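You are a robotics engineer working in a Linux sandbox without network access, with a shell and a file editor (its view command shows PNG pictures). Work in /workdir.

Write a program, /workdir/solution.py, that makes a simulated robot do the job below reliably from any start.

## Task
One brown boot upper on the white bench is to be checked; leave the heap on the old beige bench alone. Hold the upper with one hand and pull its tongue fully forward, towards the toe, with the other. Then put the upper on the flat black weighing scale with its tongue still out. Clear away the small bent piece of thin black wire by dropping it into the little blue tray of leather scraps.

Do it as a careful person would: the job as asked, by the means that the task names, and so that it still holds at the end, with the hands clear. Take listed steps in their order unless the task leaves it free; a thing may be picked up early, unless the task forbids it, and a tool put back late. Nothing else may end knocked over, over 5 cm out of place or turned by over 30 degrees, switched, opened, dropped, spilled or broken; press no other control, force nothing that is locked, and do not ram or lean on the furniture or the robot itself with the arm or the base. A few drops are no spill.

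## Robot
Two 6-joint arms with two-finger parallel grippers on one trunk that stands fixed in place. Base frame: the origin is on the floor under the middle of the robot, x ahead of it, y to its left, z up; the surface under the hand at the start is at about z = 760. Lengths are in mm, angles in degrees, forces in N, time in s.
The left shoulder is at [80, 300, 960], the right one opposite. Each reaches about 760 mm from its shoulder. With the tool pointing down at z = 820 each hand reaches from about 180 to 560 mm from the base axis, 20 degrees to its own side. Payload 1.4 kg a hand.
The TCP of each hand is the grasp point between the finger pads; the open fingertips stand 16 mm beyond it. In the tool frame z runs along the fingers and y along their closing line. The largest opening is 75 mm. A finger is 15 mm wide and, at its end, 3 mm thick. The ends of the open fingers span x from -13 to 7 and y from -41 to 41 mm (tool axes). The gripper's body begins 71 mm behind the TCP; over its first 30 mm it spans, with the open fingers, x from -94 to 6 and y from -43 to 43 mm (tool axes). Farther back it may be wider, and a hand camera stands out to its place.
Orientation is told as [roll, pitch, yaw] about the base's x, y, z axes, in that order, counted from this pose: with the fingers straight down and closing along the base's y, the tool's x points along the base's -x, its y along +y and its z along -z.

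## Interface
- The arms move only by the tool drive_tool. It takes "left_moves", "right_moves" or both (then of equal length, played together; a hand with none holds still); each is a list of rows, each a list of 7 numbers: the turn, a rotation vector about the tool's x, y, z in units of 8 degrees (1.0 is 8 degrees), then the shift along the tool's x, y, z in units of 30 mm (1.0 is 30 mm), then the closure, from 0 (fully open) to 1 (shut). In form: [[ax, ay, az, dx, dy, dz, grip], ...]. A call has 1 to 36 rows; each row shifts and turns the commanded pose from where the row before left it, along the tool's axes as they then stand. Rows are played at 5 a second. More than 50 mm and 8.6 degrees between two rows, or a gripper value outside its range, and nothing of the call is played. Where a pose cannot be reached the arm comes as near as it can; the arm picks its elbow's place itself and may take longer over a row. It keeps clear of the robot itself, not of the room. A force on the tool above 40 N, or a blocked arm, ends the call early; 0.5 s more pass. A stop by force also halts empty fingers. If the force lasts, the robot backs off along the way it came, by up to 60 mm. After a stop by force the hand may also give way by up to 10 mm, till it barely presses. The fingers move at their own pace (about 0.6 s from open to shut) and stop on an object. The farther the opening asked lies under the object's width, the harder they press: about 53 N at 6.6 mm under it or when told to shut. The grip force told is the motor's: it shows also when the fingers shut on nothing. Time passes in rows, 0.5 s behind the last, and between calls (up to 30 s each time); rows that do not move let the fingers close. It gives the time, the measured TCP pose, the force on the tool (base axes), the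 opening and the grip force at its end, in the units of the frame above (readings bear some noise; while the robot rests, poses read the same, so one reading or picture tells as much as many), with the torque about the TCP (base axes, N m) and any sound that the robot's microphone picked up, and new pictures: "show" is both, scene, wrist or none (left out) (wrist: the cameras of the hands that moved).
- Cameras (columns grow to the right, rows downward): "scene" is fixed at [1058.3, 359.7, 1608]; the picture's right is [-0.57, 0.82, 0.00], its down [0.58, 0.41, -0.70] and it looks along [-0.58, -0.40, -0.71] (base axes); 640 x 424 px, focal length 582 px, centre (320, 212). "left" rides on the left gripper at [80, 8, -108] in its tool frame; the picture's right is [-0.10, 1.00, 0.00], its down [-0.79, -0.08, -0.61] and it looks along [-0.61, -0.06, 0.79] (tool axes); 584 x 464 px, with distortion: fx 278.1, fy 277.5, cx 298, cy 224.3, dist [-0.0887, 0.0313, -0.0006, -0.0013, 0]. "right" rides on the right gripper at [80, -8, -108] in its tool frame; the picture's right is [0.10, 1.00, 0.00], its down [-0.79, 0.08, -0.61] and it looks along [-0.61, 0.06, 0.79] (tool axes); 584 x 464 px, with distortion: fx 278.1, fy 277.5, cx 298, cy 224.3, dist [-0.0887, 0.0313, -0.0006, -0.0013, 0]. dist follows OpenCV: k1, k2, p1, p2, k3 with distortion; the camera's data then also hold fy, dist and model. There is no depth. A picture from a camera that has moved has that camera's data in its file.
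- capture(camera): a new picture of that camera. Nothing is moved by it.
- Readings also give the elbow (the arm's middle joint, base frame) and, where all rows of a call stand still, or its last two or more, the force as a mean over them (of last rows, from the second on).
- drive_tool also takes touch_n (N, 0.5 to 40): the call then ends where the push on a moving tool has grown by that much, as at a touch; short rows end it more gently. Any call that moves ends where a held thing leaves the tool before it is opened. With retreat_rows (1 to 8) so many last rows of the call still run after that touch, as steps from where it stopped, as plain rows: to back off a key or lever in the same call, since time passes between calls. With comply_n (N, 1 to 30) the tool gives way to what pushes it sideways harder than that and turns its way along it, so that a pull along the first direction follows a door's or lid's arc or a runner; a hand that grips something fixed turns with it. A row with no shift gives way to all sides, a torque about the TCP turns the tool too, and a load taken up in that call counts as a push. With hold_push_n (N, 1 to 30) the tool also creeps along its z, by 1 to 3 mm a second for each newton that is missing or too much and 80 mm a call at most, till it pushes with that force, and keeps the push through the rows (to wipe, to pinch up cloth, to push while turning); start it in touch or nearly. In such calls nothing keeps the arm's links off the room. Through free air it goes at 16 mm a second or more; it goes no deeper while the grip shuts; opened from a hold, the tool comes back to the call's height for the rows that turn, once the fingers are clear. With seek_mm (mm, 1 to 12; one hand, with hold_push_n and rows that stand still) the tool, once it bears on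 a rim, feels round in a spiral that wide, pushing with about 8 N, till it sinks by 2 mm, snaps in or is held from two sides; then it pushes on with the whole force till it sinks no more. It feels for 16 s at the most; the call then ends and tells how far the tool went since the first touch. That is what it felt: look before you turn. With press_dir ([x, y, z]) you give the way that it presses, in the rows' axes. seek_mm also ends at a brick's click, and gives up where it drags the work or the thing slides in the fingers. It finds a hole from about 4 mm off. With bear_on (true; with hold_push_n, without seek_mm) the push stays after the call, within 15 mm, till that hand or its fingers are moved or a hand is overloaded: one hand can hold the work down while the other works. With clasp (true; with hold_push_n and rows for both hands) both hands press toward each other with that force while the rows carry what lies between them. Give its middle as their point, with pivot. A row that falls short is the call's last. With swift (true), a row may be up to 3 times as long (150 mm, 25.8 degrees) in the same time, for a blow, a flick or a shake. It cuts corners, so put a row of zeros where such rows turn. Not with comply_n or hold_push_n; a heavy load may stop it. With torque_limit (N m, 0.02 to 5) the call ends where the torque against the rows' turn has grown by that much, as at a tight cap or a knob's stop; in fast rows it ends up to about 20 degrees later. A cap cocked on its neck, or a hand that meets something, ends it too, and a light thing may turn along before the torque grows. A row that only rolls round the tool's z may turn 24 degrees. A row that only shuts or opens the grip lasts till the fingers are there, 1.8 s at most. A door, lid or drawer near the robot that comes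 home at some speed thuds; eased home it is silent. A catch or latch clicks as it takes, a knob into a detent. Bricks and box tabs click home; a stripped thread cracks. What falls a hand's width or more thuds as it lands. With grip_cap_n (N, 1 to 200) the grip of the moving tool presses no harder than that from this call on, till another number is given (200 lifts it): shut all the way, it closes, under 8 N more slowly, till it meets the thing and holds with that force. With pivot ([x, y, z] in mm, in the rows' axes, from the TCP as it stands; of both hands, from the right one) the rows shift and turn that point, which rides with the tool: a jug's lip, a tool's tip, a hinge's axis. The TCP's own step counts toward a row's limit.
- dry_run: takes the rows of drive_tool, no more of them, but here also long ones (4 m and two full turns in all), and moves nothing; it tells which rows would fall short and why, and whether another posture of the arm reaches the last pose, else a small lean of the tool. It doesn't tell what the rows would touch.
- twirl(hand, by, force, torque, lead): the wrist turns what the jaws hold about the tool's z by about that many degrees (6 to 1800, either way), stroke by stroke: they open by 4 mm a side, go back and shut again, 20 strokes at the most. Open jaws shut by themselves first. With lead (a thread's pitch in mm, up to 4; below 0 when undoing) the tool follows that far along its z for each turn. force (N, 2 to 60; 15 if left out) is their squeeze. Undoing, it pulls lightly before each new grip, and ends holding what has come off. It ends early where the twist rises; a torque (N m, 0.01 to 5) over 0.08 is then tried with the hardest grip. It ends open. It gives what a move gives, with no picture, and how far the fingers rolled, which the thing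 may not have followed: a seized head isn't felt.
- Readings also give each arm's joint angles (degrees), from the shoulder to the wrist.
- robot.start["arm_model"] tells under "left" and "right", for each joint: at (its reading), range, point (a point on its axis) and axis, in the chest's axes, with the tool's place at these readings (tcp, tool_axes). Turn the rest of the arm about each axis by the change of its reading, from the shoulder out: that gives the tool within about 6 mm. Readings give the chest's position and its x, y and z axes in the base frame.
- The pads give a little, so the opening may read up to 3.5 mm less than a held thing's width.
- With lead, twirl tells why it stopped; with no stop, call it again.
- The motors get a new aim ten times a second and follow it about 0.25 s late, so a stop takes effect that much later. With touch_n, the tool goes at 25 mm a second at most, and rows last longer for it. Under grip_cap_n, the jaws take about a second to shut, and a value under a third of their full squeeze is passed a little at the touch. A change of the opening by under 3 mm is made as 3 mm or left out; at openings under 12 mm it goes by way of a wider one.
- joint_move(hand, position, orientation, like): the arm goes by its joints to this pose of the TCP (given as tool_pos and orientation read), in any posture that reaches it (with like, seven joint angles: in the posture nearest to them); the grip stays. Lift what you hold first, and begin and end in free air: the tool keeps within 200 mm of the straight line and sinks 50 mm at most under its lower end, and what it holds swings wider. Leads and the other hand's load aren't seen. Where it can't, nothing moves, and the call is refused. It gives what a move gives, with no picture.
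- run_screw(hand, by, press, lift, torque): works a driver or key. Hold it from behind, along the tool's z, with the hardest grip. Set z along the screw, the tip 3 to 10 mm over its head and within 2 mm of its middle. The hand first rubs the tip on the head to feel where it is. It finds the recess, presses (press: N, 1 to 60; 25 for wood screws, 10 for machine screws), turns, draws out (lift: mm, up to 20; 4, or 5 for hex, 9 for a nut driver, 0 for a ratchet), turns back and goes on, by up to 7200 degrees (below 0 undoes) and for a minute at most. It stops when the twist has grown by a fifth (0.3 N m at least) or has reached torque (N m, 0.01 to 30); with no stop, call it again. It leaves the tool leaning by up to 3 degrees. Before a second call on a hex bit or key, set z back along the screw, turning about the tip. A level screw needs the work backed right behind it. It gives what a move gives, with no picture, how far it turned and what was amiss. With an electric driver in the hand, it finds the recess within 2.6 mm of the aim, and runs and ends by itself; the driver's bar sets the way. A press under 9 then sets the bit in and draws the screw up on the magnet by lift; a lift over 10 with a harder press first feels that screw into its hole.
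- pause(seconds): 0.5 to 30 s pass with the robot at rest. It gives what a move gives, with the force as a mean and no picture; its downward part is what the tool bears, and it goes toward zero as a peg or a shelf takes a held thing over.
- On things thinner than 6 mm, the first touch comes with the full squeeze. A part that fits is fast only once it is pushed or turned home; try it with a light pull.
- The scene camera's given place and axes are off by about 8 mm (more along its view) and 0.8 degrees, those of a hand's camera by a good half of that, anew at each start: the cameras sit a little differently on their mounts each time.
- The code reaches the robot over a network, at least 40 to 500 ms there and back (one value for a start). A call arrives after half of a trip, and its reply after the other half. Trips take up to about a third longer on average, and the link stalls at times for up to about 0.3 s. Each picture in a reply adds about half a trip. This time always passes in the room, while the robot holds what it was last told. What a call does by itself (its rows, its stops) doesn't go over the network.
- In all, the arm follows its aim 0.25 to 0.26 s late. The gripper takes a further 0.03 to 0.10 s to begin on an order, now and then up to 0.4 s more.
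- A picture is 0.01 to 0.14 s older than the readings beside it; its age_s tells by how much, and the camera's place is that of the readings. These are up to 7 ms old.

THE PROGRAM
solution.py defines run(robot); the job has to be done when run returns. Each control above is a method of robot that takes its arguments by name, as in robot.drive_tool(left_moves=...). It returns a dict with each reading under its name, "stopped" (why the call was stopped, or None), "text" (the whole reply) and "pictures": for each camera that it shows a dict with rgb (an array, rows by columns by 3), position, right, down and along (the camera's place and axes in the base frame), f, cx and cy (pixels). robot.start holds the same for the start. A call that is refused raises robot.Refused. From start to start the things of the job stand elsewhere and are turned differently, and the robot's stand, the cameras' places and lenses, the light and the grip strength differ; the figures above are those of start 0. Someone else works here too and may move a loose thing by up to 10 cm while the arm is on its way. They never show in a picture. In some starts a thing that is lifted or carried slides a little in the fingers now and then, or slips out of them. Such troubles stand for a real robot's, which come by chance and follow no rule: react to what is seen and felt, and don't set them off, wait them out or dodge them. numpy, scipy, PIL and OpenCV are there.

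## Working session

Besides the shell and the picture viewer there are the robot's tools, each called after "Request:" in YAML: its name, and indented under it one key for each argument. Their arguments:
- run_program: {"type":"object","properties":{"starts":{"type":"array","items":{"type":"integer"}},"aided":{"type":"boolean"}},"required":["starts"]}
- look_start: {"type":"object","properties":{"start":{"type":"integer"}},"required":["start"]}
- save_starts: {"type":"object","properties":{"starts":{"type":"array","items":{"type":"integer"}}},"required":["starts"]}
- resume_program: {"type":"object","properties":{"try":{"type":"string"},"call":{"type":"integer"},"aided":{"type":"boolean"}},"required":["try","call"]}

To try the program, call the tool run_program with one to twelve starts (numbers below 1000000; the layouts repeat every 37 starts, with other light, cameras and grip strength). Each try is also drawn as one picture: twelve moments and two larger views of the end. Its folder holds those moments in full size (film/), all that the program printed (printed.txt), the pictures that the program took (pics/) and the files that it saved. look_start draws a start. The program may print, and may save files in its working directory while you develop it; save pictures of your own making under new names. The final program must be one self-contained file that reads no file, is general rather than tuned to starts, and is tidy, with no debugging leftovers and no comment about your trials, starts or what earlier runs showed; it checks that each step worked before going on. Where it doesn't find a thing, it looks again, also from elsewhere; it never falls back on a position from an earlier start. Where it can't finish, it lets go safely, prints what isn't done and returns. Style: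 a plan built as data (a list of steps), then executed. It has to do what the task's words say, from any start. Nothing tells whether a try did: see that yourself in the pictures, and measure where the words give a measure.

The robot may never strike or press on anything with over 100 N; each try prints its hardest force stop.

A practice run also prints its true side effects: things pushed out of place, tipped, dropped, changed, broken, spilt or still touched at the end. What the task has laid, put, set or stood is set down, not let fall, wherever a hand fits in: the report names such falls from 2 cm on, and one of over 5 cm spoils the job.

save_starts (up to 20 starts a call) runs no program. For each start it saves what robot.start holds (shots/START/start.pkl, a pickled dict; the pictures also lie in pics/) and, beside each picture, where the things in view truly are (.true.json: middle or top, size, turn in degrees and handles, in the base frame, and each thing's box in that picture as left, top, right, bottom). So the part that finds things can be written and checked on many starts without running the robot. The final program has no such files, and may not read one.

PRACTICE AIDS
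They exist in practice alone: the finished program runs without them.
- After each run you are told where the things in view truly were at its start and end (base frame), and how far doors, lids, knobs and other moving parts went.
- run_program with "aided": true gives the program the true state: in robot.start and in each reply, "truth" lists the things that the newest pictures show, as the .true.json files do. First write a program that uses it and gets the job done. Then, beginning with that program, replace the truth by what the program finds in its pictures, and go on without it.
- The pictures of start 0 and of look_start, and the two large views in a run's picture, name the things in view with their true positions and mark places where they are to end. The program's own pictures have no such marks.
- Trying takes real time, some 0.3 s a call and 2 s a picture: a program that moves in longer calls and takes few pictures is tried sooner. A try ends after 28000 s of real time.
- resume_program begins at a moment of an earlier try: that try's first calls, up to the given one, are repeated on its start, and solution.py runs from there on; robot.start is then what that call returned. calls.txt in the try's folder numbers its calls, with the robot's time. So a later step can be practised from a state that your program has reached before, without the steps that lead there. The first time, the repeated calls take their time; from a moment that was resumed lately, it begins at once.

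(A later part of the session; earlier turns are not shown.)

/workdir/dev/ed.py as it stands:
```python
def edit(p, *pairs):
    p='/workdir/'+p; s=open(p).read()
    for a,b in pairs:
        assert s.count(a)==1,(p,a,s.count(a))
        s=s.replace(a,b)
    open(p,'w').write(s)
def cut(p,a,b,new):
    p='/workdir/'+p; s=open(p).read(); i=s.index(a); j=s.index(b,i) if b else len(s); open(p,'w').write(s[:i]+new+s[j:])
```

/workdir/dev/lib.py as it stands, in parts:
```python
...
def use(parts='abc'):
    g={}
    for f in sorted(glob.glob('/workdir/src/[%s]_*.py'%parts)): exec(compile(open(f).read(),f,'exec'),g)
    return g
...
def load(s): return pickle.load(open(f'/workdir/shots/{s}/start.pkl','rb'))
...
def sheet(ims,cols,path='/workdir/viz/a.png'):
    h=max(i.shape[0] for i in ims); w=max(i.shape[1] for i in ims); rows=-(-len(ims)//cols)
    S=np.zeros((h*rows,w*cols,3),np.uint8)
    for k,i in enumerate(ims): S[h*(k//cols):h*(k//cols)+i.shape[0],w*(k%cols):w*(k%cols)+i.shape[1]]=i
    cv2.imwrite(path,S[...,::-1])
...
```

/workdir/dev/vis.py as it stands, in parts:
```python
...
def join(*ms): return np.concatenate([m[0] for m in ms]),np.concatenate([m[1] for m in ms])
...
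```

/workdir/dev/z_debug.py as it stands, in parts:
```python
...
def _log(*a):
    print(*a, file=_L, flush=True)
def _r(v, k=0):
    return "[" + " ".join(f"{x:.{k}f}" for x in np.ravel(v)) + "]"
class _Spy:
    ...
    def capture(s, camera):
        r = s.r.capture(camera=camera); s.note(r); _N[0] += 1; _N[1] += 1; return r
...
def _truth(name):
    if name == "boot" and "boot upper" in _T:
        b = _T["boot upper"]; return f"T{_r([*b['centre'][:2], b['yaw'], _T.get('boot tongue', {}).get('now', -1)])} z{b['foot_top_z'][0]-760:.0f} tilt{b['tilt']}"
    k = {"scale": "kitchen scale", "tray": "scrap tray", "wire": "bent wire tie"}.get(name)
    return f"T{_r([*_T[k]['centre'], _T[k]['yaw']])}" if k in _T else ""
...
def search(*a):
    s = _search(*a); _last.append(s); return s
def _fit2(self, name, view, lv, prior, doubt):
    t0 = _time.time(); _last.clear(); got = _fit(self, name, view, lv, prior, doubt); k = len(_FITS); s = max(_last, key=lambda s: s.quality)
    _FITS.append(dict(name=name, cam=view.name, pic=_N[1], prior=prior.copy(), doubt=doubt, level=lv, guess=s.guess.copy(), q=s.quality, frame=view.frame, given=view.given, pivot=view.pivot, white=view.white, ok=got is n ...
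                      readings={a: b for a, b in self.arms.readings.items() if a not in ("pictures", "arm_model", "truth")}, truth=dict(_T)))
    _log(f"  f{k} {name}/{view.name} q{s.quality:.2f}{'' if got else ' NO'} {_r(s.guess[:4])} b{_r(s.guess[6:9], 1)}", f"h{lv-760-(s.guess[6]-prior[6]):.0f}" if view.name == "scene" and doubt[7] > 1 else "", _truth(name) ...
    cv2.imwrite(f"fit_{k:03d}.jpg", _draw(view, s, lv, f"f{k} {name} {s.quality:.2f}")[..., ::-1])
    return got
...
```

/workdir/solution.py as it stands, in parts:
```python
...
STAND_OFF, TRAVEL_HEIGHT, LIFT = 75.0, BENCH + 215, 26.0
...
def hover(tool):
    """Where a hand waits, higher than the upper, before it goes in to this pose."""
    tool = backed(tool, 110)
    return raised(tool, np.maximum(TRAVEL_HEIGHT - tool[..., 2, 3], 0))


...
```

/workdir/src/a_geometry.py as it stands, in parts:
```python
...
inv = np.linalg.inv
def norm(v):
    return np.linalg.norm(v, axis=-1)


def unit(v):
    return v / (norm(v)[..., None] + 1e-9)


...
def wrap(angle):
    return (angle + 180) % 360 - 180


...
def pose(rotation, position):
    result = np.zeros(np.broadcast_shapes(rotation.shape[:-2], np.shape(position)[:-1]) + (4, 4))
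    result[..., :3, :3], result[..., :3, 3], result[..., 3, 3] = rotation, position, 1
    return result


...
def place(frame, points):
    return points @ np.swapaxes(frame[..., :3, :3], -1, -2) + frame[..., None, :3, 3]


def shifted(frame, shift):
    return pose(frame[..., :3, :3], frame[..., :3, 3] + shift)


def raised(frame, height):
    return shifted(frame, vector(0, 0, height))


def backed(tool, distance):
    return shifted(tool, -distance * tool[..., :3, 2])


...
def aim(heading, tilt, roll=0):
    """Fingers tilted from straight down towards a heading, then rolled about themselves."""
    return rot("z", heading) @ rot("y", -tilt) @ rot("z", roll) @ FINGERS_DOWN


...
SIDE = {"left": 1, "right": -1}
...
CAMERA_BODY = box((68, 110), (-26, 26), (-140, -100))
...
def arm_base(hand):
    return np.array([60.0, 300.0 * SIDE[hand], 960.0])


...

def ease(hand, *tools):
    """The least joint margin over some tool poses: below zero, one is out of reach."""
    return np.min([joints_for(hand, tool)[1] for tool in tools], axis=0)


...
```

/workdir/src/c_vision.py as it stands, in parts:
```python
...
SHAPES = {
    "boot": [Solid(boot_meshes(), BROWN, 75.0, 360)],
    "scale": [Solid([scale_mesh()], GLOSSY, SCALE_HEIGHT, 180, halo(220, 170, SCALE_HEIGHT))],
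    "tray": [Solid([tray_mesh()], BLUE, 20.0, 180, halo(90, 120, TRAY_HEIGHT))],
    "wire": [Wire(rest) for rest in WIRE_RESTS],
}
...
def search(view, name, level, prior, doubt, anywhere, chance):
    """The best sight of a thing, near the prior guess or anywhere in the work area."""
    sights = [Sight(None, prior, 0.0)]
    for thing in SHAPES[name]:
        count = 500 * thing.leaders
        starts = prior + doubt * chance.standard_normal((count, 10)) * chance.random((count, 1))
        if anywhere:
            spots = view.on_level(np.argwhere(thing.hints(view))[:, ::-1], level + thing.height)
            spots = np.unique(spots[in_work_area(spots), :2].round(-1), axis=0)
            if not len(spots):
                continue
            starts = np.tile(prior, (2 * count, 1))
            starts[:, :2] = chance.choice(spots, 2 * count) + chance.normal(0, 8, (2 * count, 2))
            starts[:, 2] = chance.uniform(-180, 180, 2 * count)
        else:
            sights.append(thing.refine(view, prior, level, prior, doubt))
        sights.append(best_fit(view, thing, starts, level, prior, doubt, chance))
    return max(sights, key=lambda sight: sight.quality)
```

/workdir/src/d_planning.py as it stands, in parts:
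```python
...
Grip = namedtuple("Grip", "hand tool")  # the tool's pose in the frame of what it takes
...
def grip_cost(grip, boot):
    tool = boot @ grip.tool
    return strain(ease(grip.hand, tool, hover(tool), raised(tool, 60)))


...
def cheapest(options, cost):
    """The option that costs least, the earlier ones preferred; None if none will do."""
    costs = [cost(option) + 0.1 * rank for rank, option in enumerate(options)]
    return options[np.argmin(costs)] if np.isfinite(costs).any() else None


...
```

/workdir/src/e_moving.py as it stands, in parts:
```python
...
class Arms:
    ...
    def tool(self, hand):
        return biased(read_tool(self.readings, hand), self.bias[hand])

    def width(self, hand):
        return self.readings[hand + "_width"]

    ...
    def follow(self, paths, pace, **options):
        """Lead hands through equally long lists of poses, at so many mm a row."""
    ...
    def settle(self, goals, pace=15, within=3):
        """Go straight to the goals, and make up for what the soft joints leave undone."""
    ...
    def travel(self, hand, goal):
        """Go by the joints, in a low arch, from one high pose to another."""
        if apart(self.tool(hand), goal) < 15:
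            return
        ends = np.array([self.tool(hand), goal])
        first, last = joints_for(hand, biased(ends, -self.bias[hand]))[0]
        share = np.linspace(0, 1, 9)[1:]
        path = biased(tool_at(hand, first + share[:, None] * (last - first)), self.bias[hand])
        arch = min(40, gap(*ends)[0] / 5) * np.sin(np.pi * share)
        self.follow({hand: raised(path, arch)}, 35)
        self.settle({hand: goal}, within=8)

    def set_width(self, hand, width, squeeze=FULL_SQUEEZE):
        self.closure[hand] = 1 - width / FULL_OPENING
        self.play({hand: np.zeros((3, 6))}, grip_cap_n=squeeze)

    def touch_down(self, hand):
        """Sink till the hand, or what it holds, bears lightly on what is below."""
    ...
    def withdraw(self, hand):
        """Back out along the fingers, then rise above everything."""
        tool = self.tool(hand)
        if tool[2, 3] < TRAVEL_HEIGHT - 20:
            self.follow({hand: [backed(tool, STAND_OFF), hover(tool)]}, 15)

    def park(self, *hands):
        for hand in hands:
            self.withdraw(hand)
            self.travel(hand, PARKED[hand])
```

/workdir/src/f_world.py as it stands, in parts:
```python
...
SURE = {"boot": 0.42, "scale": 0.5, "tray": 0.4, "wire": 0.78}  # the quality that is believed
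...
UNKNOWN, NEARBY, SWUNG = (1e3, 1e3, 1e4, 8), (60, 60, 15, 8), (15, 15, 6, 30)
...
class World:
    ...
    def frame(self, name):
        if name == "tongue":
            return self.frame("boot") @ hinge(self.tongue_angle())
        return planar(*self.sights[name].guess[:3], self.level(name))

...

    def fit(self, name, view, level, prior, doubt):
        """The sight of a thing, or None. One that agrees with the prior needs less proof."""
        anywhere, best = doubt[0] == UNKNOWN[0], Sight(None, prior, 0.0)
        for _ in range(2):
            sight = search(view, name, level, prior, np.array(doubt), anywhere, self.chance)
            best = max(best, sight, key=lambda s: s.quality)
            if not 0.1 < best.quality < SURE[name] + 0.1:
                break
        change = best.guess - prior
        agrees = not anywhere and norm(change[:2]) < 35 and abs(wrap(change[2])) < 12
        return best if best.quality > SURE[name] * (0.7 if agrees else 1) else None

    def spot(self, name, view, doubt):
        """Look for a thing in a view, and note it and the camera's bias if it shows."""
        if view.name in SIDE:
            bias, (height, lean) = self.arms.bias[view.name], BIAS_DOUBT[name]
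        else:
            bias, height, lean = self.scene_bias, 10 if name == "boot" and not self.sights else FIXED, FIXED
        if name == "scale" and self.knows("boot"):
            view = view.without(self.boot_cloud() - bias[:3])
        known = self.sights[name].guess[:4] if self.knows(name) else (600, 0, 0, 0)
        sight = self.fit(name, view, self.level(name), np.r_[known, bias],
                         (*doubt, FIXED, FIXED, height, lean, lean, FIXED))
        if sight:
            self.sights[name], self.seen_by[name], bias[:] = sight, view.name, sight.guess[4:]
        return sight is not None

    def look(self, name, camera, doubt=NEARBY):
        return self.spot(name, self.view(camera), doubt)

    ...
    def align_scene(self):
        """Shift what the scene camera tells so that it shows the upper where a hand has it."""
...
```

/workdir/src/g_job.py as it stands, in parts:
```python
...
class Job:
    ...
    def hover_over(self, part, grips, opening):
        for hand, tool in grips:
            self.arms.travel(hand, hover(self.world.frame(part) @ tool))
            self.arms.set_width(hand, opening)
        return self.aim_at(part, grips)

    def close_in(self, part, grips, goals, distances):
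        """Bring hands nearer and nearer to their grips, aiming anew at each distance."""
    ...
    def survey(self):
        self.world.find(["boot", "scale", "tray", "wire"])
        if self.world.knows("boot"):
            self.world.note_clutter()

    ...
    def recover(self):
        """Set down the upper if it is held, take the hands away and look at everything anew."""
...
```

```bash
cd /workdir; cat dev/rig.py | cut -c1-220; cat dev/coll.py | cut -c1-200; python - <<'E'
import json
for t in json.load(open('/workdir/shots/3/pics/000_scene.true.json'))['things']:
    if 'boot' in t['name'] and t['centre'][1]>-450: print(t)
E
```

```text
class Rig:
    def __init__(s,robot):
        s.robot=robot; s.r=robot.start; s.grip={h:1-s.r[h+'_width']/75 if s.r[h+'_grip_force']<5 else 1. for h in SIDE}; s.log=[]; s.tr={}; s.note(s.r)
    def note(s,r):
        for n in ('boot upper','boot tongue','bent wire tie','scrap tray','kitchen scale pan'):
            c=[x for x in r.get('truth') or [] if x['name']==n and x.get('centre',[0,0])[1]>-480]
            if c: s.tr[n]=c[0]
    def T(s,h): return tool(s.r,h)
    def jm(s,h,T):
        q,m=ik(h,T); q=q.tolist(); q.insert(2,0.)
        s.r=s.robot.joint_move(hand=h,position=T[:3,3].tolist(),orientation=R2rpy(T[:3,:3]).tolist(),like=q); return s.r
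    def path(s,h,P,tag='',step=25,turn=5,**kw):
        rows=[]; A=s.T(h)
        for B in P: rows+=rows_between(A,B,s.grip[h],step,turn); A=B
        for i in range(0,len(rows),36):
            s.r=s.robot.drive_tool(**{h+'_moves':rows[i:i+36]},**kw)
            if s.r['stopped']: break
        print(tag,'m=%.0f'%min(ik(h,B)[1] for B in P),brief(s.r,h))
    def shut(s,h,width,**kw):
        s.grip[h]=float(np.clip(1-width/75,0,1)); s.r=s.robot.drive_tool(**{h+'_moves':[[0]*6+[s.grip[h]]]*2},**kw); print('grip',brief(s.r,h))
    def snap(s,tag,*cams):
        for c in cams:
            r=s.robot.capture(camera=c); s.note(r)
            s.log.append(dict(tag=tag,h=c,pic=r['pictures'][c],truth=list(s.tr.values()),r={k:v for k,v in s.r.items() if k!='pictures'},az=0,el=0))
        b=s.tr['boot upper']; print('  ##',tag,b['centre'],b['yaw'],'tilt',b['tilt'],b['foot_top_z'],'tongue',s.tr['boot tongue']['now'])
        pickle.dump(s.log,open('log.pkl','wb'))
    def boot(s):
        b=s.tr['boot upper']; return pose(rot('z',b['yaw']),[*b['centre'][:2],760])
def shift(T,v): T=T.copy(); T[:3,3]+=v; return T
def back(T,d): return shift(T,-d*T[:3,2])
def hinge(a):
    p=np.array([40.6,0,62]); R=rot('y',a); return pose(R,p-R@p)
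def best_pull(h,B,tilts=(-60,-45,-30,-15,0,15,30,45,60),z=152):
    out=[]
    for t in tilts:
        for r in (0,180):
            c=pose(aim(90,t,r),[-8,-10*np.sin(np.radians(t)),z])
            out.append((min([float(ik(h,B@hinge(a)@c)[1]) for a in (0,25,50,80)]+[float(ik(h,back(B@c,80))[1])]),t,r,c))
    out.sort(key=lambda o:-o[0]); return out
def take(g,h,local,width=50,pre=120):
    for k in range(3):
        B=g.boot(); G=B@local
        if ik(h,G)[1]<2: print('unreachable',ik(h,G)); return False
        if k==0: g.jm(h,back(G,pre)); g.shut(h,width)
        else: g.path(h,[back(g.T(h),50),back(G,pre)])
        g.snap('pre',h,'scene'); g.path(h,[back(G,45)]); g.snap('near',h,'scene')
        if np.abs(g.boot()-B).max()<3: break
    g.path(h,[G],'down'); g.snap('at',h,'scene')
    g.shut(h,0); g.snap('held',h,'scene'); return True
import sys,json; sys.path.insert(0,'/workdir/dev')
from bootm import *
from scipy.spatial import cKDTree
Cb,Ct,Lb,Lt=pickle.load(open('/workdir/dev/model.pkl','rb'))
def dense(C,a,b,closed): return np.einsum('ai,bj,ijk->abk',spline(C.shape[0],a),spline(C.shape[1],b,closed),C)
G=dense(Cb,60,300,True)
t=np.gradient(G,axis=1); n=np.stack([t[...,1],-t[...,0],0*t[...,0]],-1); n/=np.linalg.norm(n,axis=2,keepdims=True)
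th=4+14*ramp(G[...,0],-95,-112)*ramp(G[...,2],75,92)
body=np.concatenate([(G-n*th[...,None]*k).reshape(-1,3) for k in (0,.33,.66,1)])
loop=np.mgrid[-147:-130:3,-7:8:3,80:112:3].reshape(3,-1).T
sole=np.concatenate([G[0]*[1.04,1.08,0]+[0,0,z] for z in (2,8,14,20)])
Tg=dense(Ct,60,40,False); N=np.cross(np.gradient(Tg,axis=1),np.gradient(Tg,axis=0)); N/=np.linalg.norm(N,axis=2,keepdims=True)
tong=np.concatenate([(Tg+k*N).reshape(-1,3) for k in (-4,0,4)])
BODY=cKDTree(np.r_[body,loop,sole]); TONG=cKDTree(tong)
def fingers(w,step=2.5):
    P=[]
    for z in np.arange(16,-71,-step):
        x0=np.interp(-z,[-16,0,20,40,55,60],[-3,-12,-27,-50,-80,-94]); x1=np.interp(-z,[-16,0],[4,7]); t=np.interp(-z,[-16,60],[3,22])
        for x in np.linspace(x0,x1,int((x1-x0)/step)+2):
            for k in (0,.5,1): P+=[(x,s*(w/2+t*k),z) for s in (1,-1)]
    return np.array(P)
def box(x,y,z,s=6): return np.mgrid[x[0]:x[1]+.1:s,y[0]:y[1]+.1:s,z[0]:z[1]+.1:s].reshape(3,-1).T
PALM=np.r_[box((-94,6),(-43,43),(-101,-71)),box((-74,-14),(-30,30),(-200,-101),10),box((-14,90),(-6,6),(-136,-124)),box((72,108),(-24,24),(-138,-102))]
def clear(Gs,w,ang=0,backs=(0,4,8,12,16,20,25,30,40,60,80)):
    H=np.r_[fingers(w),PALM]; best=25
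    Hi=inv(hinge(ang))
    for b in backs:
        X=move(Gs,H-[0,0,b]); best=min(best,BODY.query(X,distance_upper_bound=best+.01)[0].min(),TONG.query(move(Hi,X),distance_upper_bound=best+.01)[0].min(),X[:,2].min())
        if best<1.5: break
    return best
def layouts():
    out=[]
    for s in range(37):
        d={}
        for t in json.load(open(f'/workdir/shots/{s}/pics/000_scene.true.json'))['things']:
            if t['name']=='boot upper' and t['centre'][1]<-450: continue
            d[t['name']]=t
        b=d['boot upper']; d['B']=planar(*b['centre'][:2],b['yaw']); out.append(d)
    return out
{'name': 'boot upper', 'centre': [724.0, -94.0, 827.0], 'size': [295.0, 119.0, 134.0], 'yaw': -175.0, 'tilt': 0, 'foot_top_z': [760.0, 894.0], 'box': [308, 215, 465, 327]}
{'name': 'boot tongue', 'centre': [721.0, -93.0, 869.0], 'handles': [[730.0, -92.0, 910.0]], 'moves': 'turns', 'axis': [0.09, -1.0, 0.0], 'pivot': [683.0, -97.0, 822.0], 'now': -0.0, 'shut_open': [0.0, 75.0], 'box': [354, 204, 423, 281]}
```

```bash
cd /workdir/dev; export OMP_NUM_THREADS=1 OPENBLAS_NUM_THREADS=1; python - <<'E'
from ed import *
edit('src/a_geometry.py',('''def ease(hand, *tools):''','''def off_base(hand, tool):
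    """A tool pose, pushed outwards if the hand's camera would come too near the arm's own base."""
    out = (place(tool, CAMERA_BODY).mean(-2) - arm_base(hand)) * [1, 1, 0]
    return shifted(tool, unit(out) * np.maximum(105 - norm(out), 0)[..., None])


def ease(hand, *tools):'''))
edit('src/e_moving.py',('self.follow({hand: raised(path, arch)}, 35)','self.follow({hand: off_base(hand, raised(path, arch))}, 35)'),
('self.follow({hand: [backed(tool, STAND_OFF), hover(tool)]}, 15)','self.follow({hand: off_base(hand, np.array([backed(tool, STAND_OFF), hover(tool)]))}, 15)'))
edit('src/c_vision.py',('''    """The best sight of a thing, near the prior guess or anywhere in the work area."""''','''    """The likely sights of a thing, near the prior guess or anywhere in the work area."""'''),
('''    return max(sights, key=lambda sight: sight.quality)
''','''    return sights
'''))
cut('src/f_world.py','    def fit(','    def spot(','''    def fit(self, name, view, level, prior, doubt):
        """The sight of a thing, or None. One that agrees with the prior needs less proof."""
        anywhere, sights = doubt[0] == UNKNOWN[0], []

        def proof(sight):
            change = sight.guess - prior
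            agrees = not anywhere and norm(change[:2]) < 35 and abs(wrap(change[2])) < 12
            return sight.quality / SURE[name] / (0.7 if agrees else 1)

        for _ in range(2):
            sights += search(view, name, level, prior, np.array(doubt), anywhere, self.chance)
            best = max(sights, key=proof)
            if not 0.1 < best.quality < SURE[name] + 0.1:
                break
        return best if proof(best) > 1 else None

''')
edit('dev/z_debug.py',('s = _search(*a); _last.append(s); return s','s = _search(*a); _last.extend(s); return s'),('s = max(_last, key=lambda s: s.quality)','s = got or max(_last, key=lambda s: s.quality)'))
E
cat > build.sh <<'E'
#!/bin/bash
# build.sh [debug [experiment.py]]
cd /workdir
python - "$1" "$2" <<'PY'
import glob,sys
parts=[open(f).read().strip('\n') for f in sorted(glob.glob('/workdir/src/[a-y]_*.py'))]
s='\n\n\n'.join(parts)+'\n'
if sys.argv[1]: s+=open('/workdir/dev/z_debug.py').read()
if sys.argv[2]: s+=open('/workdir/dev/'+sys.argv[2]).read()
compile(s,'solution.py','exec'); open('/workdir/solution.py','w').write(s); print(len(s.split('\n')),'lines')
PY
E
python - <<'E'
from lib import *
V=pickle.load(open('all_views.pkl','rb'))
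print(len(V),V[0].keys() if hasattr(V[0],'keys') else type(V[0]))
L=pickle.load(open(glob.glob('/workdir/runs/009*/log.pkl')[0],'rb')) if glob.glob('/workdir/runs/009*/log.pkl') else None
for d in glob.glob('/workdir/runs/00*/log.pkl'):
    L=pickle.load(open(d,'rb')); print(d,[(i,l['az'],l['el']) for i,l in enumerate(L) if 0<l.get('el',0)<20])
E
```

```text
180 dict_keys(['pic', 'C', 'C0', 'O', 'kind', 's', 'T', 'c', 'x', 'ang', 'fit', 'sg'])
/workdir/runs/006_start26/log.pkl []
/workdir/runs/009_start26/log.pkl [(9, 110, 12), (10, 90, 15), (23, 110, 12), (24, 90, 15), (25, 75, 14)]
/workdir/runs/007_start26/log.pkl []
/workdir/runs/008_start26/log.pkl []
/workdir/runs/005_start19/log.pkl []
/workdir/runs/004_start36/log.pkl [(9, 110, 12), (10, 90, 15), (22, 110, 12), (23, 90, 15), (24, 75, 14)]
/workdir/runs/004_start6/log.pkl [(8, 110, 12), (9, 90, 15), (10, 75, 14), (24, 110, 12), (25, 90, 15)]
/workdir/runs/003_start9/log.pkl [(6, 90, 15), (19, 90, 15)]
/workdir/runs/004_start32/log.pkl [(9, 110, 12), (10, 90, 15), (23, 110, 12), (24, 90, 15), (25, 75, 14)]
```

```bash
cd /workdir/dev; python - <<'E'
from lib import *
L=pickle.load(open('/workdir/runs/004_start32/log.pkl','rb'))
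ims=[cv2.resize(L[i]['pic']['rgb'][100:360,130:470],None,fx=2,fy=2,interpolation=cv2.INTER_CUBIC) for i in (10,25,24,13)]
sheet(ims,2)
E
```

```text
(no output)
```

View /workdir/viz/a.png

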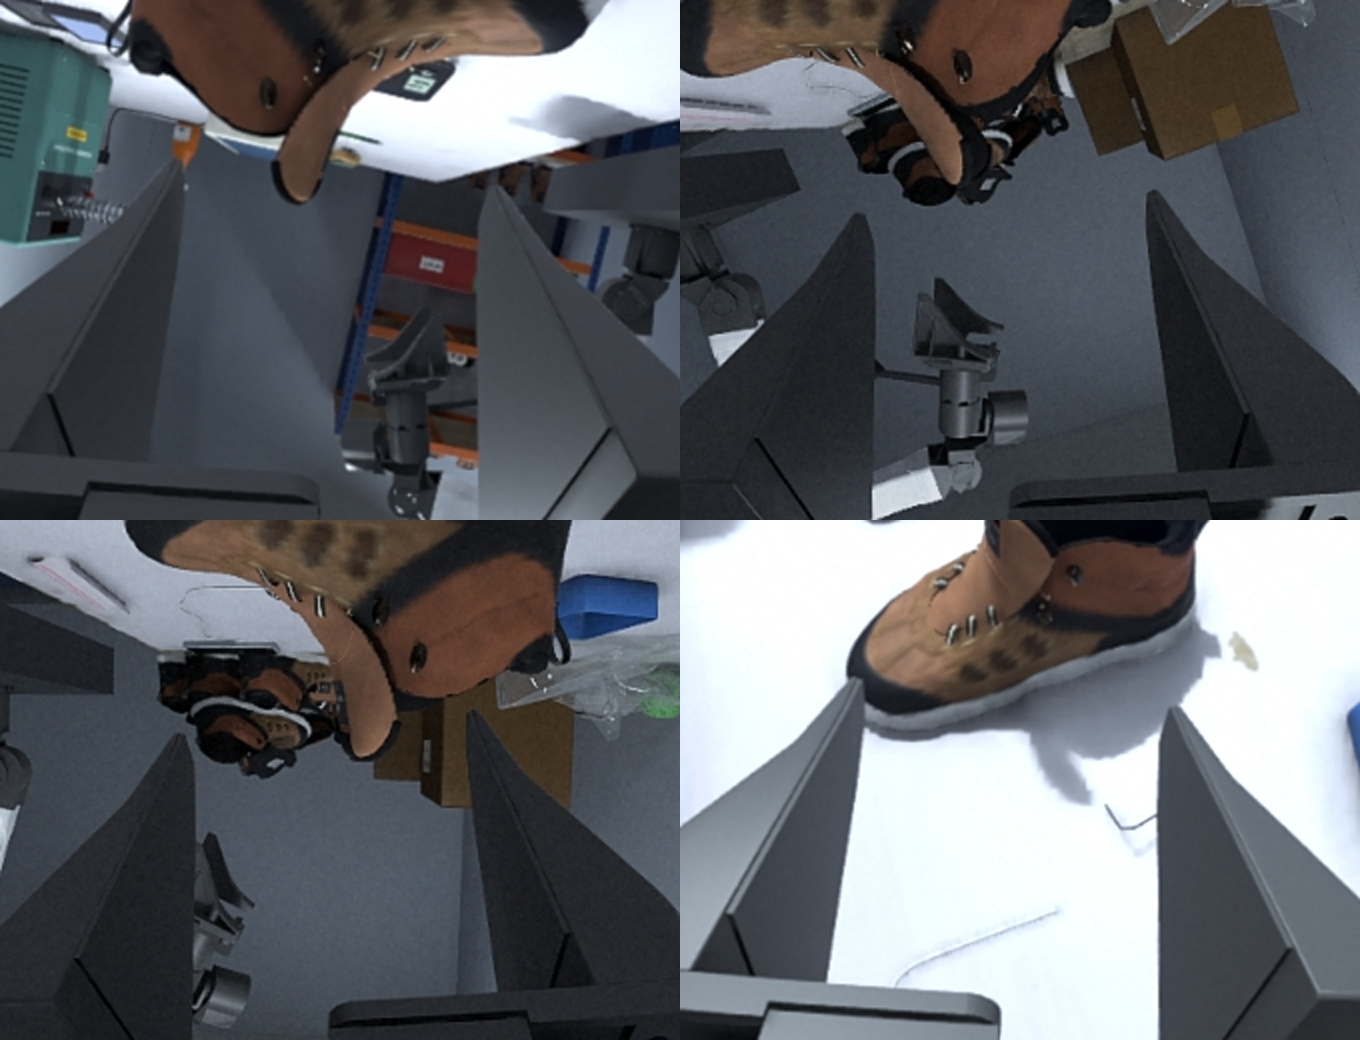

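```bash
cd /workdir/dev; python - <<'E'
from lib import *
globals().update(use('abcd'))
b,t=SHAPES['boot'][0].meshes
Pb=b.quads.reshape(-1,3); Pt=t.quads.reshape(-1,3)
print('half widths body (rows z, cols x)'); xs=np.arange(-30,71,10); print('   ',xs)
for z in range(130,39,-10):
    row=[]
    for x in xs:
        s=''
        for P in (Pb,Pt):
            m=(abs(P[:,0]-x)<3.5)&(abs(P[:,2]-z)<3.5)
            s+=f'{np.ptp(P[m,1]):3.0f}' if m.any() else '  .'
        row.append(s)
    print(f'{z:4d}',' |'.join(row))
E
```

```text
half widths body (rows z, cols x)
    [-30 -20 -10   0  10  20  30  40  50  60  70]
 130  65  0 |  . 86 |  . 65 |  . 39 |  .  . |  .  . |  .  . |  .  . |  .  . |  .  . |  .  .
 120  72  . | 66 85 |  . 71 |  . 42 |  .  . |  .  . |  .  . |  .  . |  .  . |  .  . |  .  .
 110  76  . | 71 76 | 61 75 |  . 53 |  . 15 |  .  . |  .  . |  .  . |  .  . |  .  . |  .  .
 100  79  . | 76  . | 70 74 |  . 66 |  . 37 |  .  . |  .  . |  .  . |  .  . |  .  . |  .  .
  90  81  . | 79  . | 74  6 | 68 68 |  4 54 |  . 28 |  .  . |  .  . |  .  . |  .  . |  .  .
  80  84  . | 82  . | 78  . | 75  6 | 71 61 | 59 47 |  . 21 |  .  . |  .  . |  .  . |  .  .
  70  87  . | 87  . | 86  . | 82  . | 77  5 | 74 55 | 67 50 |  9 28 |  .  . |  .  . |  .  .
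  60  89  . | 91  . | 91  . | 92  . | 88  . | 84  . | 79 44 | 78 42 | 67 36 | 39  . |  .  .
  50  90  . | 92  . | 94  . | 95  . | 96  . | 93  . | 92  . | 88  . | 89  . | 87  . | 77  .
  40  90  . | 92  . | 94  . | 96  . | 98  . | 99  . | 99  . | 98  . | 98  . | 97  . | 95  .
```

```bash
cd /workdir/dev; cat > x1.py <<'E'

def run(robot):
    try:
        robot = _Spy(robot); job = Job(robot); a, w = job.arms, job.world; job.survey()
        def tell(tag):
            robot.capture(camera="scene"); _log("##", tag, _truth("boot"), "w%.1f" % a.width("right"))
        R = aim(180, 48); grip = Grip("right", pose(R, np.array([12, 0, 82.]) - 16 * R[:, 2]))
        for k in range(3):
            try:
                goals = job.hover_over("boot", [grip], 75); w.align_scene()
                goals = job.close_in("boot", [grip], goals, (75, 20)); break
            except Setback: job.recover()
        a.settle({"right": raised(goals["right"], 5)}); tell("at")
        for k in range(2):
            a.set_width("right", 75); a.touch_down("right"); tell("down"); w.look("boot", "right"); _log("tip in boot", _r(place(inv(w.frame("boot")) @ a.tool("right"), np.array([[0, 0, 16.]]))))
            a.set_width("right", 0); tell("shut")
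        for k in range(3):
            a.follow({"right": [shifted(a.tool("right"), [-50, 0, 0])]}, 12); tell("drag")
        a.follow({"right": [raised(a.tool("right"), 40)]}, 12); tell("lift")
        a.follow({"right": [raised(a.tool("right"), -30)]}, 12); a.touch_down("right")
        a.set_width("right", 75); a.park("right"); tell("end")
    except Exception: _log(_tb.format_exc())
    finally: _pickle.dump(_FITS, open("fits.pkl", "wb"))
E
./build.sh debug x1.py
```

```text
1579 lines
```

Request:
run_program:
  starts: [3,29,21]
  aided: true

```text
start 3: the program ran to its end; ended at 70 s after 49 calls; force stops 0; side effects: none; picture: runs/019_start3/film.png
truly, at the start (base frame, mm): boot upper middle [724.0, -94.0, 827.0], turned -175.0 degrees; boot tongue middle [721.0, -93.0, 869.0], turned to -0.0 degrees (shut 0.0, open 75.0); kitchen scale pan top [584.0, 160.0, 778.0], turned -90.0 degrees; bent wire tie middle [631.0, -216.0, 774.0], turned 141.0 degrees; scrap tray middle [782.0, -279.0, 777.0], turned 49.0 degrees; count key middle [610.0, 315.0, 816.0], slid to -0.0 (shut 0.0, open 6.0); zero key middle [610.0, 283.0, 816.0], slid to -0.0 (shut 0.0, open 6.0); kitchen scale tare button middle [480.0, 105.0, 779.0], slid to -0.0 (shut 0.0, open 2.0); kitchen scale middle [566.0, 160.0, 769.0], turned -90.0 degrees; strip of arrow stickers middle [313.0, -295.0, 764.0], its own corners [[298.0, -206.0, 760.0], [282.0, -380.0, 760.0], [325.0, -384.0, 771.0], [341.0, -210.0, 771.0]], 89% lying open
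truly, at the end (base frame, mm): boot upper middle [663.0, -104.0, 827.0], turned -167.0 degrees; boot tongue middle [659.0, -103.0, 870.0], turned to 1.1 degrees (shut 0.0, open 75.0); kitchen scale pan top [584.0, 160.0, 778.0], turned -90.0 degrees; bent wire tie middle [631.0, -216.0, 774.0], turned 141.0 degrees; scrap tray middle [782.0, -279.0, 777.0], turned 49.0 degrees; strip of arrow stickers middle [313.0, -295.0, 764.0], its own corners [[298.0, -206.0, 760.0], [282.0, -380.0, 760.0], [325.0, -384.0, 771.0], [341.0, -210.0, 771.0]], 89% lying open; long white string middle [419.0, -436.0, 761.0]; kitchen scale tare button middle [480.0, 105.0, 779.0], slid to -0.0 (shut 0.0, open 2.0); count key middle [610.0, 315.0, 816.0], slid to -0.0 (shut 0.0, open 6.0); zero key middle [610.0, 283.0, 816.0], slid to -0.0 (shut 0.0, open 6.0); mobile phone middle [394.0, -641.0, 765.0], turned -88.0 degrees; kitchen scale middle [566.0, 160.0, 769.0], turned -90.0 degrees
truly, parts that move: boot tongue turns from 0 (shut) to 75 (open) degrees: -0 at the start, -0 to 1.9 on the way, 1.1 at the end; count key slides from 0 (shut) to 6 (open) mm: -0 at the start, -0 to -0 on the way, -0 at the end; zero key slides from 0 (shut) to 6 (open) mm: -0 at the start, -0 to -0 on the way, -0 at the end; kitchen scale tare button slides from 0 (shut) to 2 (open) mm: -0 at the start, -0 to -0 on the way, -0 at the end

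start 29: the program ran to its end; ended at 74 s after 49 calls; force stops 0; side effects: none; picture: runs/019_start29/film.png
truly, at the start (base frame, mm): boot upper middle [662.0, -55.0, 827.0], turned -176.0 degrees; boot tongue middle [659.0, -54.0, 869.0], turned to -0.0 degrees (shut 0.0, open 75.0); kitchen scale pan top [590.0, 160.0, 778.0], turned -90.0 degrees; bent wire tie middle [532.0, -214.0, 774.0], turned -52.0 degrees; scrap tray middle [702.0, -211.0, 777.0], turned 98.0 degrees; strip of arrow stickers middle [313.0, -295.0, 764.0], its own corners [[298.0, -206.0, 760.0], [282.0, -380.0, 760.0], [325.0, -384.0, 771.0], [341.0, -210.0, 771.0]], 89% lying open; kitchen scale tare button middle [486.0, 105.0, 779.0], slid to -0.0 (shut 0.0, open 2.0); count key middle [610.0, 315.0, 816.0], slid to -0.0 (shut 0.0, open 6.0); zero key middle [610.0, 283.0, 816.0], slid to -0.0 (shut 0.0, open 6.0); long white string middle [419.0, -436.0, 761.0]; kitchen scale middle [572.0, 160.0, 769.0], turned -90.0 degrees
truly, at the end (base frame, mm): boot upper middle [688.0, -51.0, 827.0], turned -177.0 degrees; boot tongue middle [684.0, -50.0, 870.0], turned to 1.0 degrees (shut 0.0, open 75.0); kitchen scale pan top [590.0, 160.0, 778.0], turned -90.0 degrees; bent wire tie middle [532.0, -214.0, 774.0], turned -52.0 degrees; scrap tray middle [702.0, -211.0, 777.0], turned 98.0 degrees; strip of arrow stickers middle [313.0, -295.0, 764.0], its own corners [[298.0, -206.0, 760.0], [282.0, -380.0, 760.0], [325.0, -384.0, 771.0], [341.0, -210.0, 771.0]], 89% lying open; long white string middle [419.0, -436.0, 761.0]; count key middle [610.0, 315.0, 816.0], slid to -0.0 (shut 0.0, open 6.0); zero key middle [610.0, 283.0, 816.0], slid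 to -0.0 (shut 0.0, open 6.0); kitchen scale tare button middle [486.0, 105.0, 779.0], slid to -0.0 (shut 0.0, open 2.0); mobile phone middle [394.0, -641.0, 765.0], turned -88.0 degrees; kitchen scale middle [572.0, 160.0, 769.0], turned -90.0 degrees
truly, parts that move: boot tongue turns from 0 (shut) to 75 (open) degrees: -0 at the start, -0 to 1.2 on the way, 1 at the end; kitchen scale tare button slides from 0 (shut) to 2 (open) mm: -0 at the start, -0 to -0 on the way, -0 at the end; count key slides from 0 (shut) to 6 (open) mm: -0 at the start, -0 to -0 on the way, -0 at the end; zero key slides from 0 (shut) to 6 (open) mm: -0 at the start, -0 to -0 on the way, -0 at the end

start 21: the program ran to its end; ended at 71 s after 46 calls; force stops 0; side effects: none; picture: runs/019_start21/film.png
truly, at the start (base frame, mm): boot upper middle [610.0, 13.0, 827.0], turned 176.0 degrees; boot tongue middle [608.0, 14.0, 869.0], turned to -0.0 degrees (shut 0.0, open 75.0); kitchen scale pan top [624.0, 210.0, 778.0], turned -90.0 degrees; bent wire tie middle [560.0, -182.0, 774.0], turned -151.0 degrees; scrap tray middle [758.0, -154.0, 777.0], turned 47.0 degrees; strip of arrow stickers middle [363.0, -245.0, 764.0], its own corners [[348.0, -156.0, 760.0], [332.0, -330.0, 760.0], [375.0, -334.0, 771.0], [391.0, -159.0, 771.0]], 89% lying open; kitchen scale tare button middle [520.0, 155.0, 779.0], slid to -0.0 (shut 0.0, open 2.0); long white string middle [469.0, -386.0, 761.0]
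truly, at the end (base frame, mm): boot upper middle [508.0, 22.0, 827.0], turned 171.0 degrees; boot tongue middle [505.0, 23.0, 870.0], turned to 0.3 degrees (shut 0.0, open 75.0); kitchen scale pan top [624.0, 210.0, 778.0], turned -90.0 degrees; bent wire tie middle [560.0, -182.0, 774.0], turned -151.0 degrees; scrap tray middle [758.0, -154.0, 777.0], turned 47.0 degrees; strip of arrow stickers middle [363.0, -245.0, 764.0], its own corners [[348.0, -156.0, 760.0], [332.0, -330.0, 760.0], [375.0, -334.0, 771.0], [391.0, -159.0, 771.0]], 89% lying open; long white string middle [469.0, -386.0, 761.0]; kitchen scale tare button middle [520.0, 155.0, 779.0], slid to -0.0 (shut 0.0, open 2.0); mobile phone middle [444.0, -590.0, 765.0], turned -88.0 degrees; kitchen scale middle [606.0, 210.0, 769.0], turned -90.0 degrees; zero key middle [660.0, 333.0, 816.0], slid to -0.0 (shut 0.0, open 6.0); count key middle [660.0, 365.0, 816.0], slid to -0.0 (shut 0.0, open 6.0)
truly, parts that move: boot tongue turns from 0 (shut) to 75 (open) degrees: -0 at the start, -0 to 0.4 on the way, 0.3 at the end; kitchen scale tare button slides from 0 (shut) to 2 (open) mm: -0 at the start, -0 to -0 on the way, -0 at the end; zero key slides from 0 (shut) to 6 (open) mm: -0 at the start, -0 to -0 on the way, -0 at the end; count key slides from 0 (shut) to 6 (open) mm: -0 at the start, -0 to -0 on the way, -0 at the end
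```

```bash
cd /workdir; for s in 3 29 21; do echo == $s; awk '/## at/{p=1} p' runs/019_start$s/log.txt | cut -c1-130; done
```

```text
== 3
## at T[723 -95 -175 -0] z0 tilt0 w75.0
   c22 t34 n3 r[701 -95 853][-2 -49 4] F[4 3 -0] w75.0 m0 {'grip_cap_n': 200}  
   c23 t36 n8 r[703 -94 852][-1 -50 4] F[2 1 5] w75.0 m2 {'hold_push_n': 3}  
## down T[726 -93 -175 -0] z0 tilt0 w75.0
  f8 boot/right q0.44 [727 -92 -178 -5] b[1.6 1.2 1.1]  T[726 -93 -175 -0] z0 tilt0 
tip in boot [12 1 83]
   c26 t41 n3 r[707 -93 858][-1 -52 3] F[-7 -2 3] w0.0 m2 {'grip_cap_n': 200}  
## shut T[741 -93 -174 -0] z0 tilt0 w0.0
   c28 t43 n3 r[701 -97 842][-2 -49 4] F[1 0 2] w75.0 m1 {'grip_cap_n': 200}  
   c29 t45 n8 r[704 -95 841][-1 -50 4] F[1 0 5] w75.0 m2 {'hold_push_n': 3}  
## down T[744 -91 -175 -0] z0 tilt0 w75.0
  f9 boot/right q0.56 [744 -90 -178 -4] b[2.3 1.6 0.5]  T[744 -91 -175 -0] z0 tilt0 
tip in boot [28 4 73]
   c32 t48 n3 r[707 -94 843][-1 -51 3] F[2 2 3] w0.0 m2 {'grip_cap_n': 200}  
## shut T[755 -92 -174 -0] z0 tilt0 w0.0
   c34 t50 n5 r[660 -99 828][-2 -50 3] F[14 4 -1] w0.0 m17   
## drag T[722 -93 -172 2] z0 tilt0 w0.0
   c36 t52 n5 r[608 -99 829][-2 -50 4] F[10 3 -2] w0.0 m31   
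## drag T[671 -94 -173 2] z0 tilt0 w0.0
   c38 t54 n5 r[551 -99 822][-2 -48 4] F[8 4 -1] w0.0 m46   
## drag T[657 -95 -175 2] z0 tilt0 w0.0
   c40 t55 n4 r[545 -102 853][-3 -46 5] F[2 -1 -3] w0.0 m45   
## lift T[657 -95 -175 2] z0 tilt0 w0.0
   c42 t56 n3 r[551 -98 840][-2 -48 4] F[1 -0 2] w0.0 m45   
   c43 t58 n8 r[551 -98 820][-2 -48 4] F[-1 -1 4] w0.0 m47 {'hold_push_n': 3}  
   c44 t61 n8 r[553 -97 820][-2 -49 4] F[-2 -1 4] w0.0 m47 {'hold_push_n': 3}  
   c45 t62 n3 r[556 -94 821][-0 -50 3] F[-3 -2 4] w74.7 m47 {'grip_cap_n': 200}  
   c46 t66 n13 r[470 -102 949][-3 -46 5] F[-2 -2 -3] w75.0 m52   
   c47 t69 n16 r[281 -340 1011][-2 -12 0] F[4 1 3] w75.0 m16   
   c48 t70 n1 r[278 -340 1008][-1 -10 0] F[1 -1 1] w75.0 m14   
## end T[663 -104 -167 1] z0 tilt0 w75.0
== 29
## at T[662 -55 -176 -0] z0 tilt0 w75.0
   c20 t32 n3 r[630 -53 866][7 -53 -4] F[-4 -2 -0] w75.0 m22 {'grip_cap_n': 200}  
   c21 t34 n8 r[633 -52 861][7 -53 -5] F[-5 -1 3] w75.0 m21 {'hold_push_n': 3}  
## down T[663 -55 -177 -0] z0 tilt0 w75.0
  f8 boot/right q0.40 [652 -52 181 -5] b[-9.1 -4.0 6.0]  T[663 -55 -177 -0] z0 tilt0 
tip in boot [7 1 81]
   c24 t39 n3 r[639 -50 868][8 -55 -6] F[-2 1 3] w0.0 m21 {'grip_cap_n': 200}  
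## shut T[679 -53 -176 -0] z0 tilt0 w0.0
   c26 t40 n3 r[635 -51 855][7 -54 -5] F[-1 1 2] w74.4 m21 {'grip_cap_n': 200}  
   c27 t43 n8 r[637 -50 851][8 -54 -6] F[-6 -3 3] w74.4 m21 {'hold_push_n': 3}  
## down T[680 -52 -176 -0] z0 tilt0 w74.4
  f9 boot/right q0.54 [677 -49 180 -2] b[-9.8 -2.5 4.4]  T[680 -52 -176 -0] z0 tilt0 
tip in boot [28 1 71]
   c30 t46 n3 r[641 -48 855][9 -55 -6] F[-3 -1 4] w0.0 m21 {'grip_cap_n': 200}  
## shut T[694 -50 -176 -0] z0 tilt0 w0.0
   c32 t48 n5 r[594 -52 837][8 -54 -6] F[6 1 -2] w0.0 m35   
## drag T[688 -51 -177 1] z0 tilt0 w0.0
   c34 t50 n5 r[536 -55 828][5 -52 -3] F[4 4 -2] w0.0 m49   
## drag T[688 -51 -177 1] z0 tilt0 w0.0
   c36 t52 n5 r[484 -54 828][5 -52 -3] F[5 3 -3] w0.0 m60   
## drag T[688 -51 -177 1] z0 tilt0 w0.0
   c38 t53 n4 r[483 -54 866][6 -52 -4] F[1 0 -4] w0.0 m60   
## lift T[688 -51 -177 1] z0 tilt0 w0.0
   c40 t55 n3 r[486 -52 850][7 -53 -4] F[-1 -0 2] w0.0 m61   
   c41 t57 n8 r[488 -50 828][7 -53 -5] F[1 -0 3] w0.0 m60 {'hold_push_n': 3}  
   c42 t59 n8 r[489 -50 802][7 -53 -4] F[-0 -1 2] w0.0 m60 {'hold_push_n': 3}  
   c43 t61 n8 r[490 -50 784][7 -53 -4] F[-4 -2 7] w0.0 m60 {'hold_push_n': 3}  
   c44 t64 n8 r[490 -50 784][6 -53 -4] F[-6 -3 6] w0.0 m60 {'hold_push_n': 3}  
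   c45 t65 n3 r[492 -61 786][2 -54 -3] F[-4 -5 5] w74.7 m60 {'grip_cap_n': 200}  
   c46 t69 n16 r[408 -58 967][5 -52 -3] F[-0 -2 -4] w75.0 m57   
   c47 t73 n15 r[282 -340 1024][3 -15 -1] F[0 1 -2] w75.0 m15   
   c48 t74 n1 r[279 -340 1021][3 -15 -1] F[3 0 2] w75.0 m15   
## end T[688 -51 -177 1] z0 tilt0 w75.0
== 21
## at T[610 13 176 -0] z0 tilt0 w74.9
   c20 t35 n3 r[582 13 857][2 -50 -4] F[-5 -3 1] w74.9 m16 {'grip_cap_n': 200}  
   c21 t37 n8 r[584 15 850][2 -50 -4] F[-1 0 3] w74.9 m16 {'hold_push_n': 3}  
## down T[611 13 176 -0] z0 tilt0 w74.9
  f8 boot/right q0.37 [605 13 177 -6] b[0.7 -1.2 3.2]  T[611 13 176 -0] z0 tilt0 
tip in boot [9 -1 79]
   c24 t42 n3 r[590 18 856][3 -52 -6] F[-2 -2 3] w0.0 m16 {'grip_cap_n': 200}  
## shut T[628 16 176 -0] z0 tilt0 w0.0
   c26 t44 n3 r[584 14 842][2 -50 -4] F[-3 -3 1] w74.9 m17 {'grip_cap_n': 200}  
   c27 t46 n8 r[586 15 840][2 -50 -4] F[-4 -3 3] w74.9 m17 {'hold_push_n': 3}  
## down T[629 16 176 -0] z0 tilt0 w74.9
  f9 boot/right q0.50 [630 15 175 -6] b[0.1 -0.1 1.3]  T[629 16 176 -0] z0 tilt0 
tip in boot [32 4 70]
   c30 t50 n3 r[588 16 840][3 -51 -5] F[-1 -0 4] w0.0 m17 {'grip_cap_n': 200}  
## shut T[641 14 176 0] z0 tilt0 w0.0
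   c32 t52 n5 r[545 13 828][2 -51 -5] F[5 3 0] w0.0 m28   
## drag T[608 12 176 0] z0 tilt0 w0.0
   c34 t54 n5 r[494 13 829][2 -50 -5] F[6 3 -1] w0.0 m40   
## drag T[558 12 176 0] z0 tilt0 w0.0
   c36 t56 n5 r[443 13 829][2 -50 -5] F[4 2 -0] w0.0 m50   
## drag T[507 12 176 0] z0 tilt0 w0.0
   c38 t57 n4 r[433 8 857][-1 -49 -2] F[-0 -2 -3] w0.0 m48   
## lift T[505 11 176 0] z0 tilt0 w0.0
   c40 t58 n3 r[435 11 840][1 -49 -4] F[-0 0 2] w0.0 m50   
   c41 t61 n8 r[437 12 830][1 -50 -4] F[-1 -0 5] w0.0 m51 {'hold_push_n': 3}  
   c42 t63 n3 r[439 11 833][1 -50 -4] F[-0 -1 1] w74.9 m51 {'grip_cap_n': 200}  
   c43 t66 n13 r[356 15 953][-0 -48 -2] F[0 -4 -4] w74.9 m45   
   c44 t70 n16 r[279 -340 1013][1 -12 -0] F[4 1 2] w74.9 m15   
   c45 t71 n1 r[278 -340 1012][0 -12 -0] F[-2 2 -1] w74.9 m15   
## end T[508 22 171 0] z0 tilt0 w74.9
```

```bash
cd /workdir/dev; cat > x2.py <<'E'

def run(robot):
    try:
        robot = _Spy(robot); job = Job(robot); a, w = job.arms, job.world; job.survey()
        def tell(tag):
            robot.capture(camera="scene"); _log("##", tag, _truth("boot"))
        HOOKS = [Grip(h, pose(aim(180 + d * SIDE[h], t), [38, 0, 72]) @ pose(np.eye(3), [0, 0, -16])) for t in (30, 38, 46, 54) for h in ("right", "left") for d in (0, -20)]
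        for k in range(3):
            try:
                grip = cheapest(HOOKS, lambda g: grip_cost(g, w.frame("boot"))); h = grip.hand; _log("hook", [g is grip for g in HOOKS].index(True))
                goals = job.hover_over("boot", [grip], 0); w.align_scene()
                goals = job.close_in("boot", [grip], goals, (75, 20)); break
            except Setback: job.recover()
        a.settle({h: raised(goals[h], 5)}); tell("at")
        a.touch_down(h); tell("down"); B = w.frame("boot")
        _log("tip in boot", _r(place(inv(B) @ a.tool(h), np.array([[0, 0, 16.]]))))
        d = (B[0, 3] - 420 + 15) / 3
        for k in range(3):
            a.follow({h: [shifted(a.tool(h), [-d, 0, 0])]}, 12, hold_push_n=5, press_dir=(-a.tool(h)[2, :3]).tolist()); tell("drag")
        a.follow({h: [shifted(a.tool(h), [4, 0, 0]), shifted(a.tool(h), [0, 0, 50])]}, 12); tell("lift")
        a.park(h); tell("end")
    except Exception: _log(_tb.format_exc())
    finally: _pickle.dump(_FITS, open("fits.pkl", "wb"))
E
./build.sh debug x2.py
```

```text
1579 lines
```

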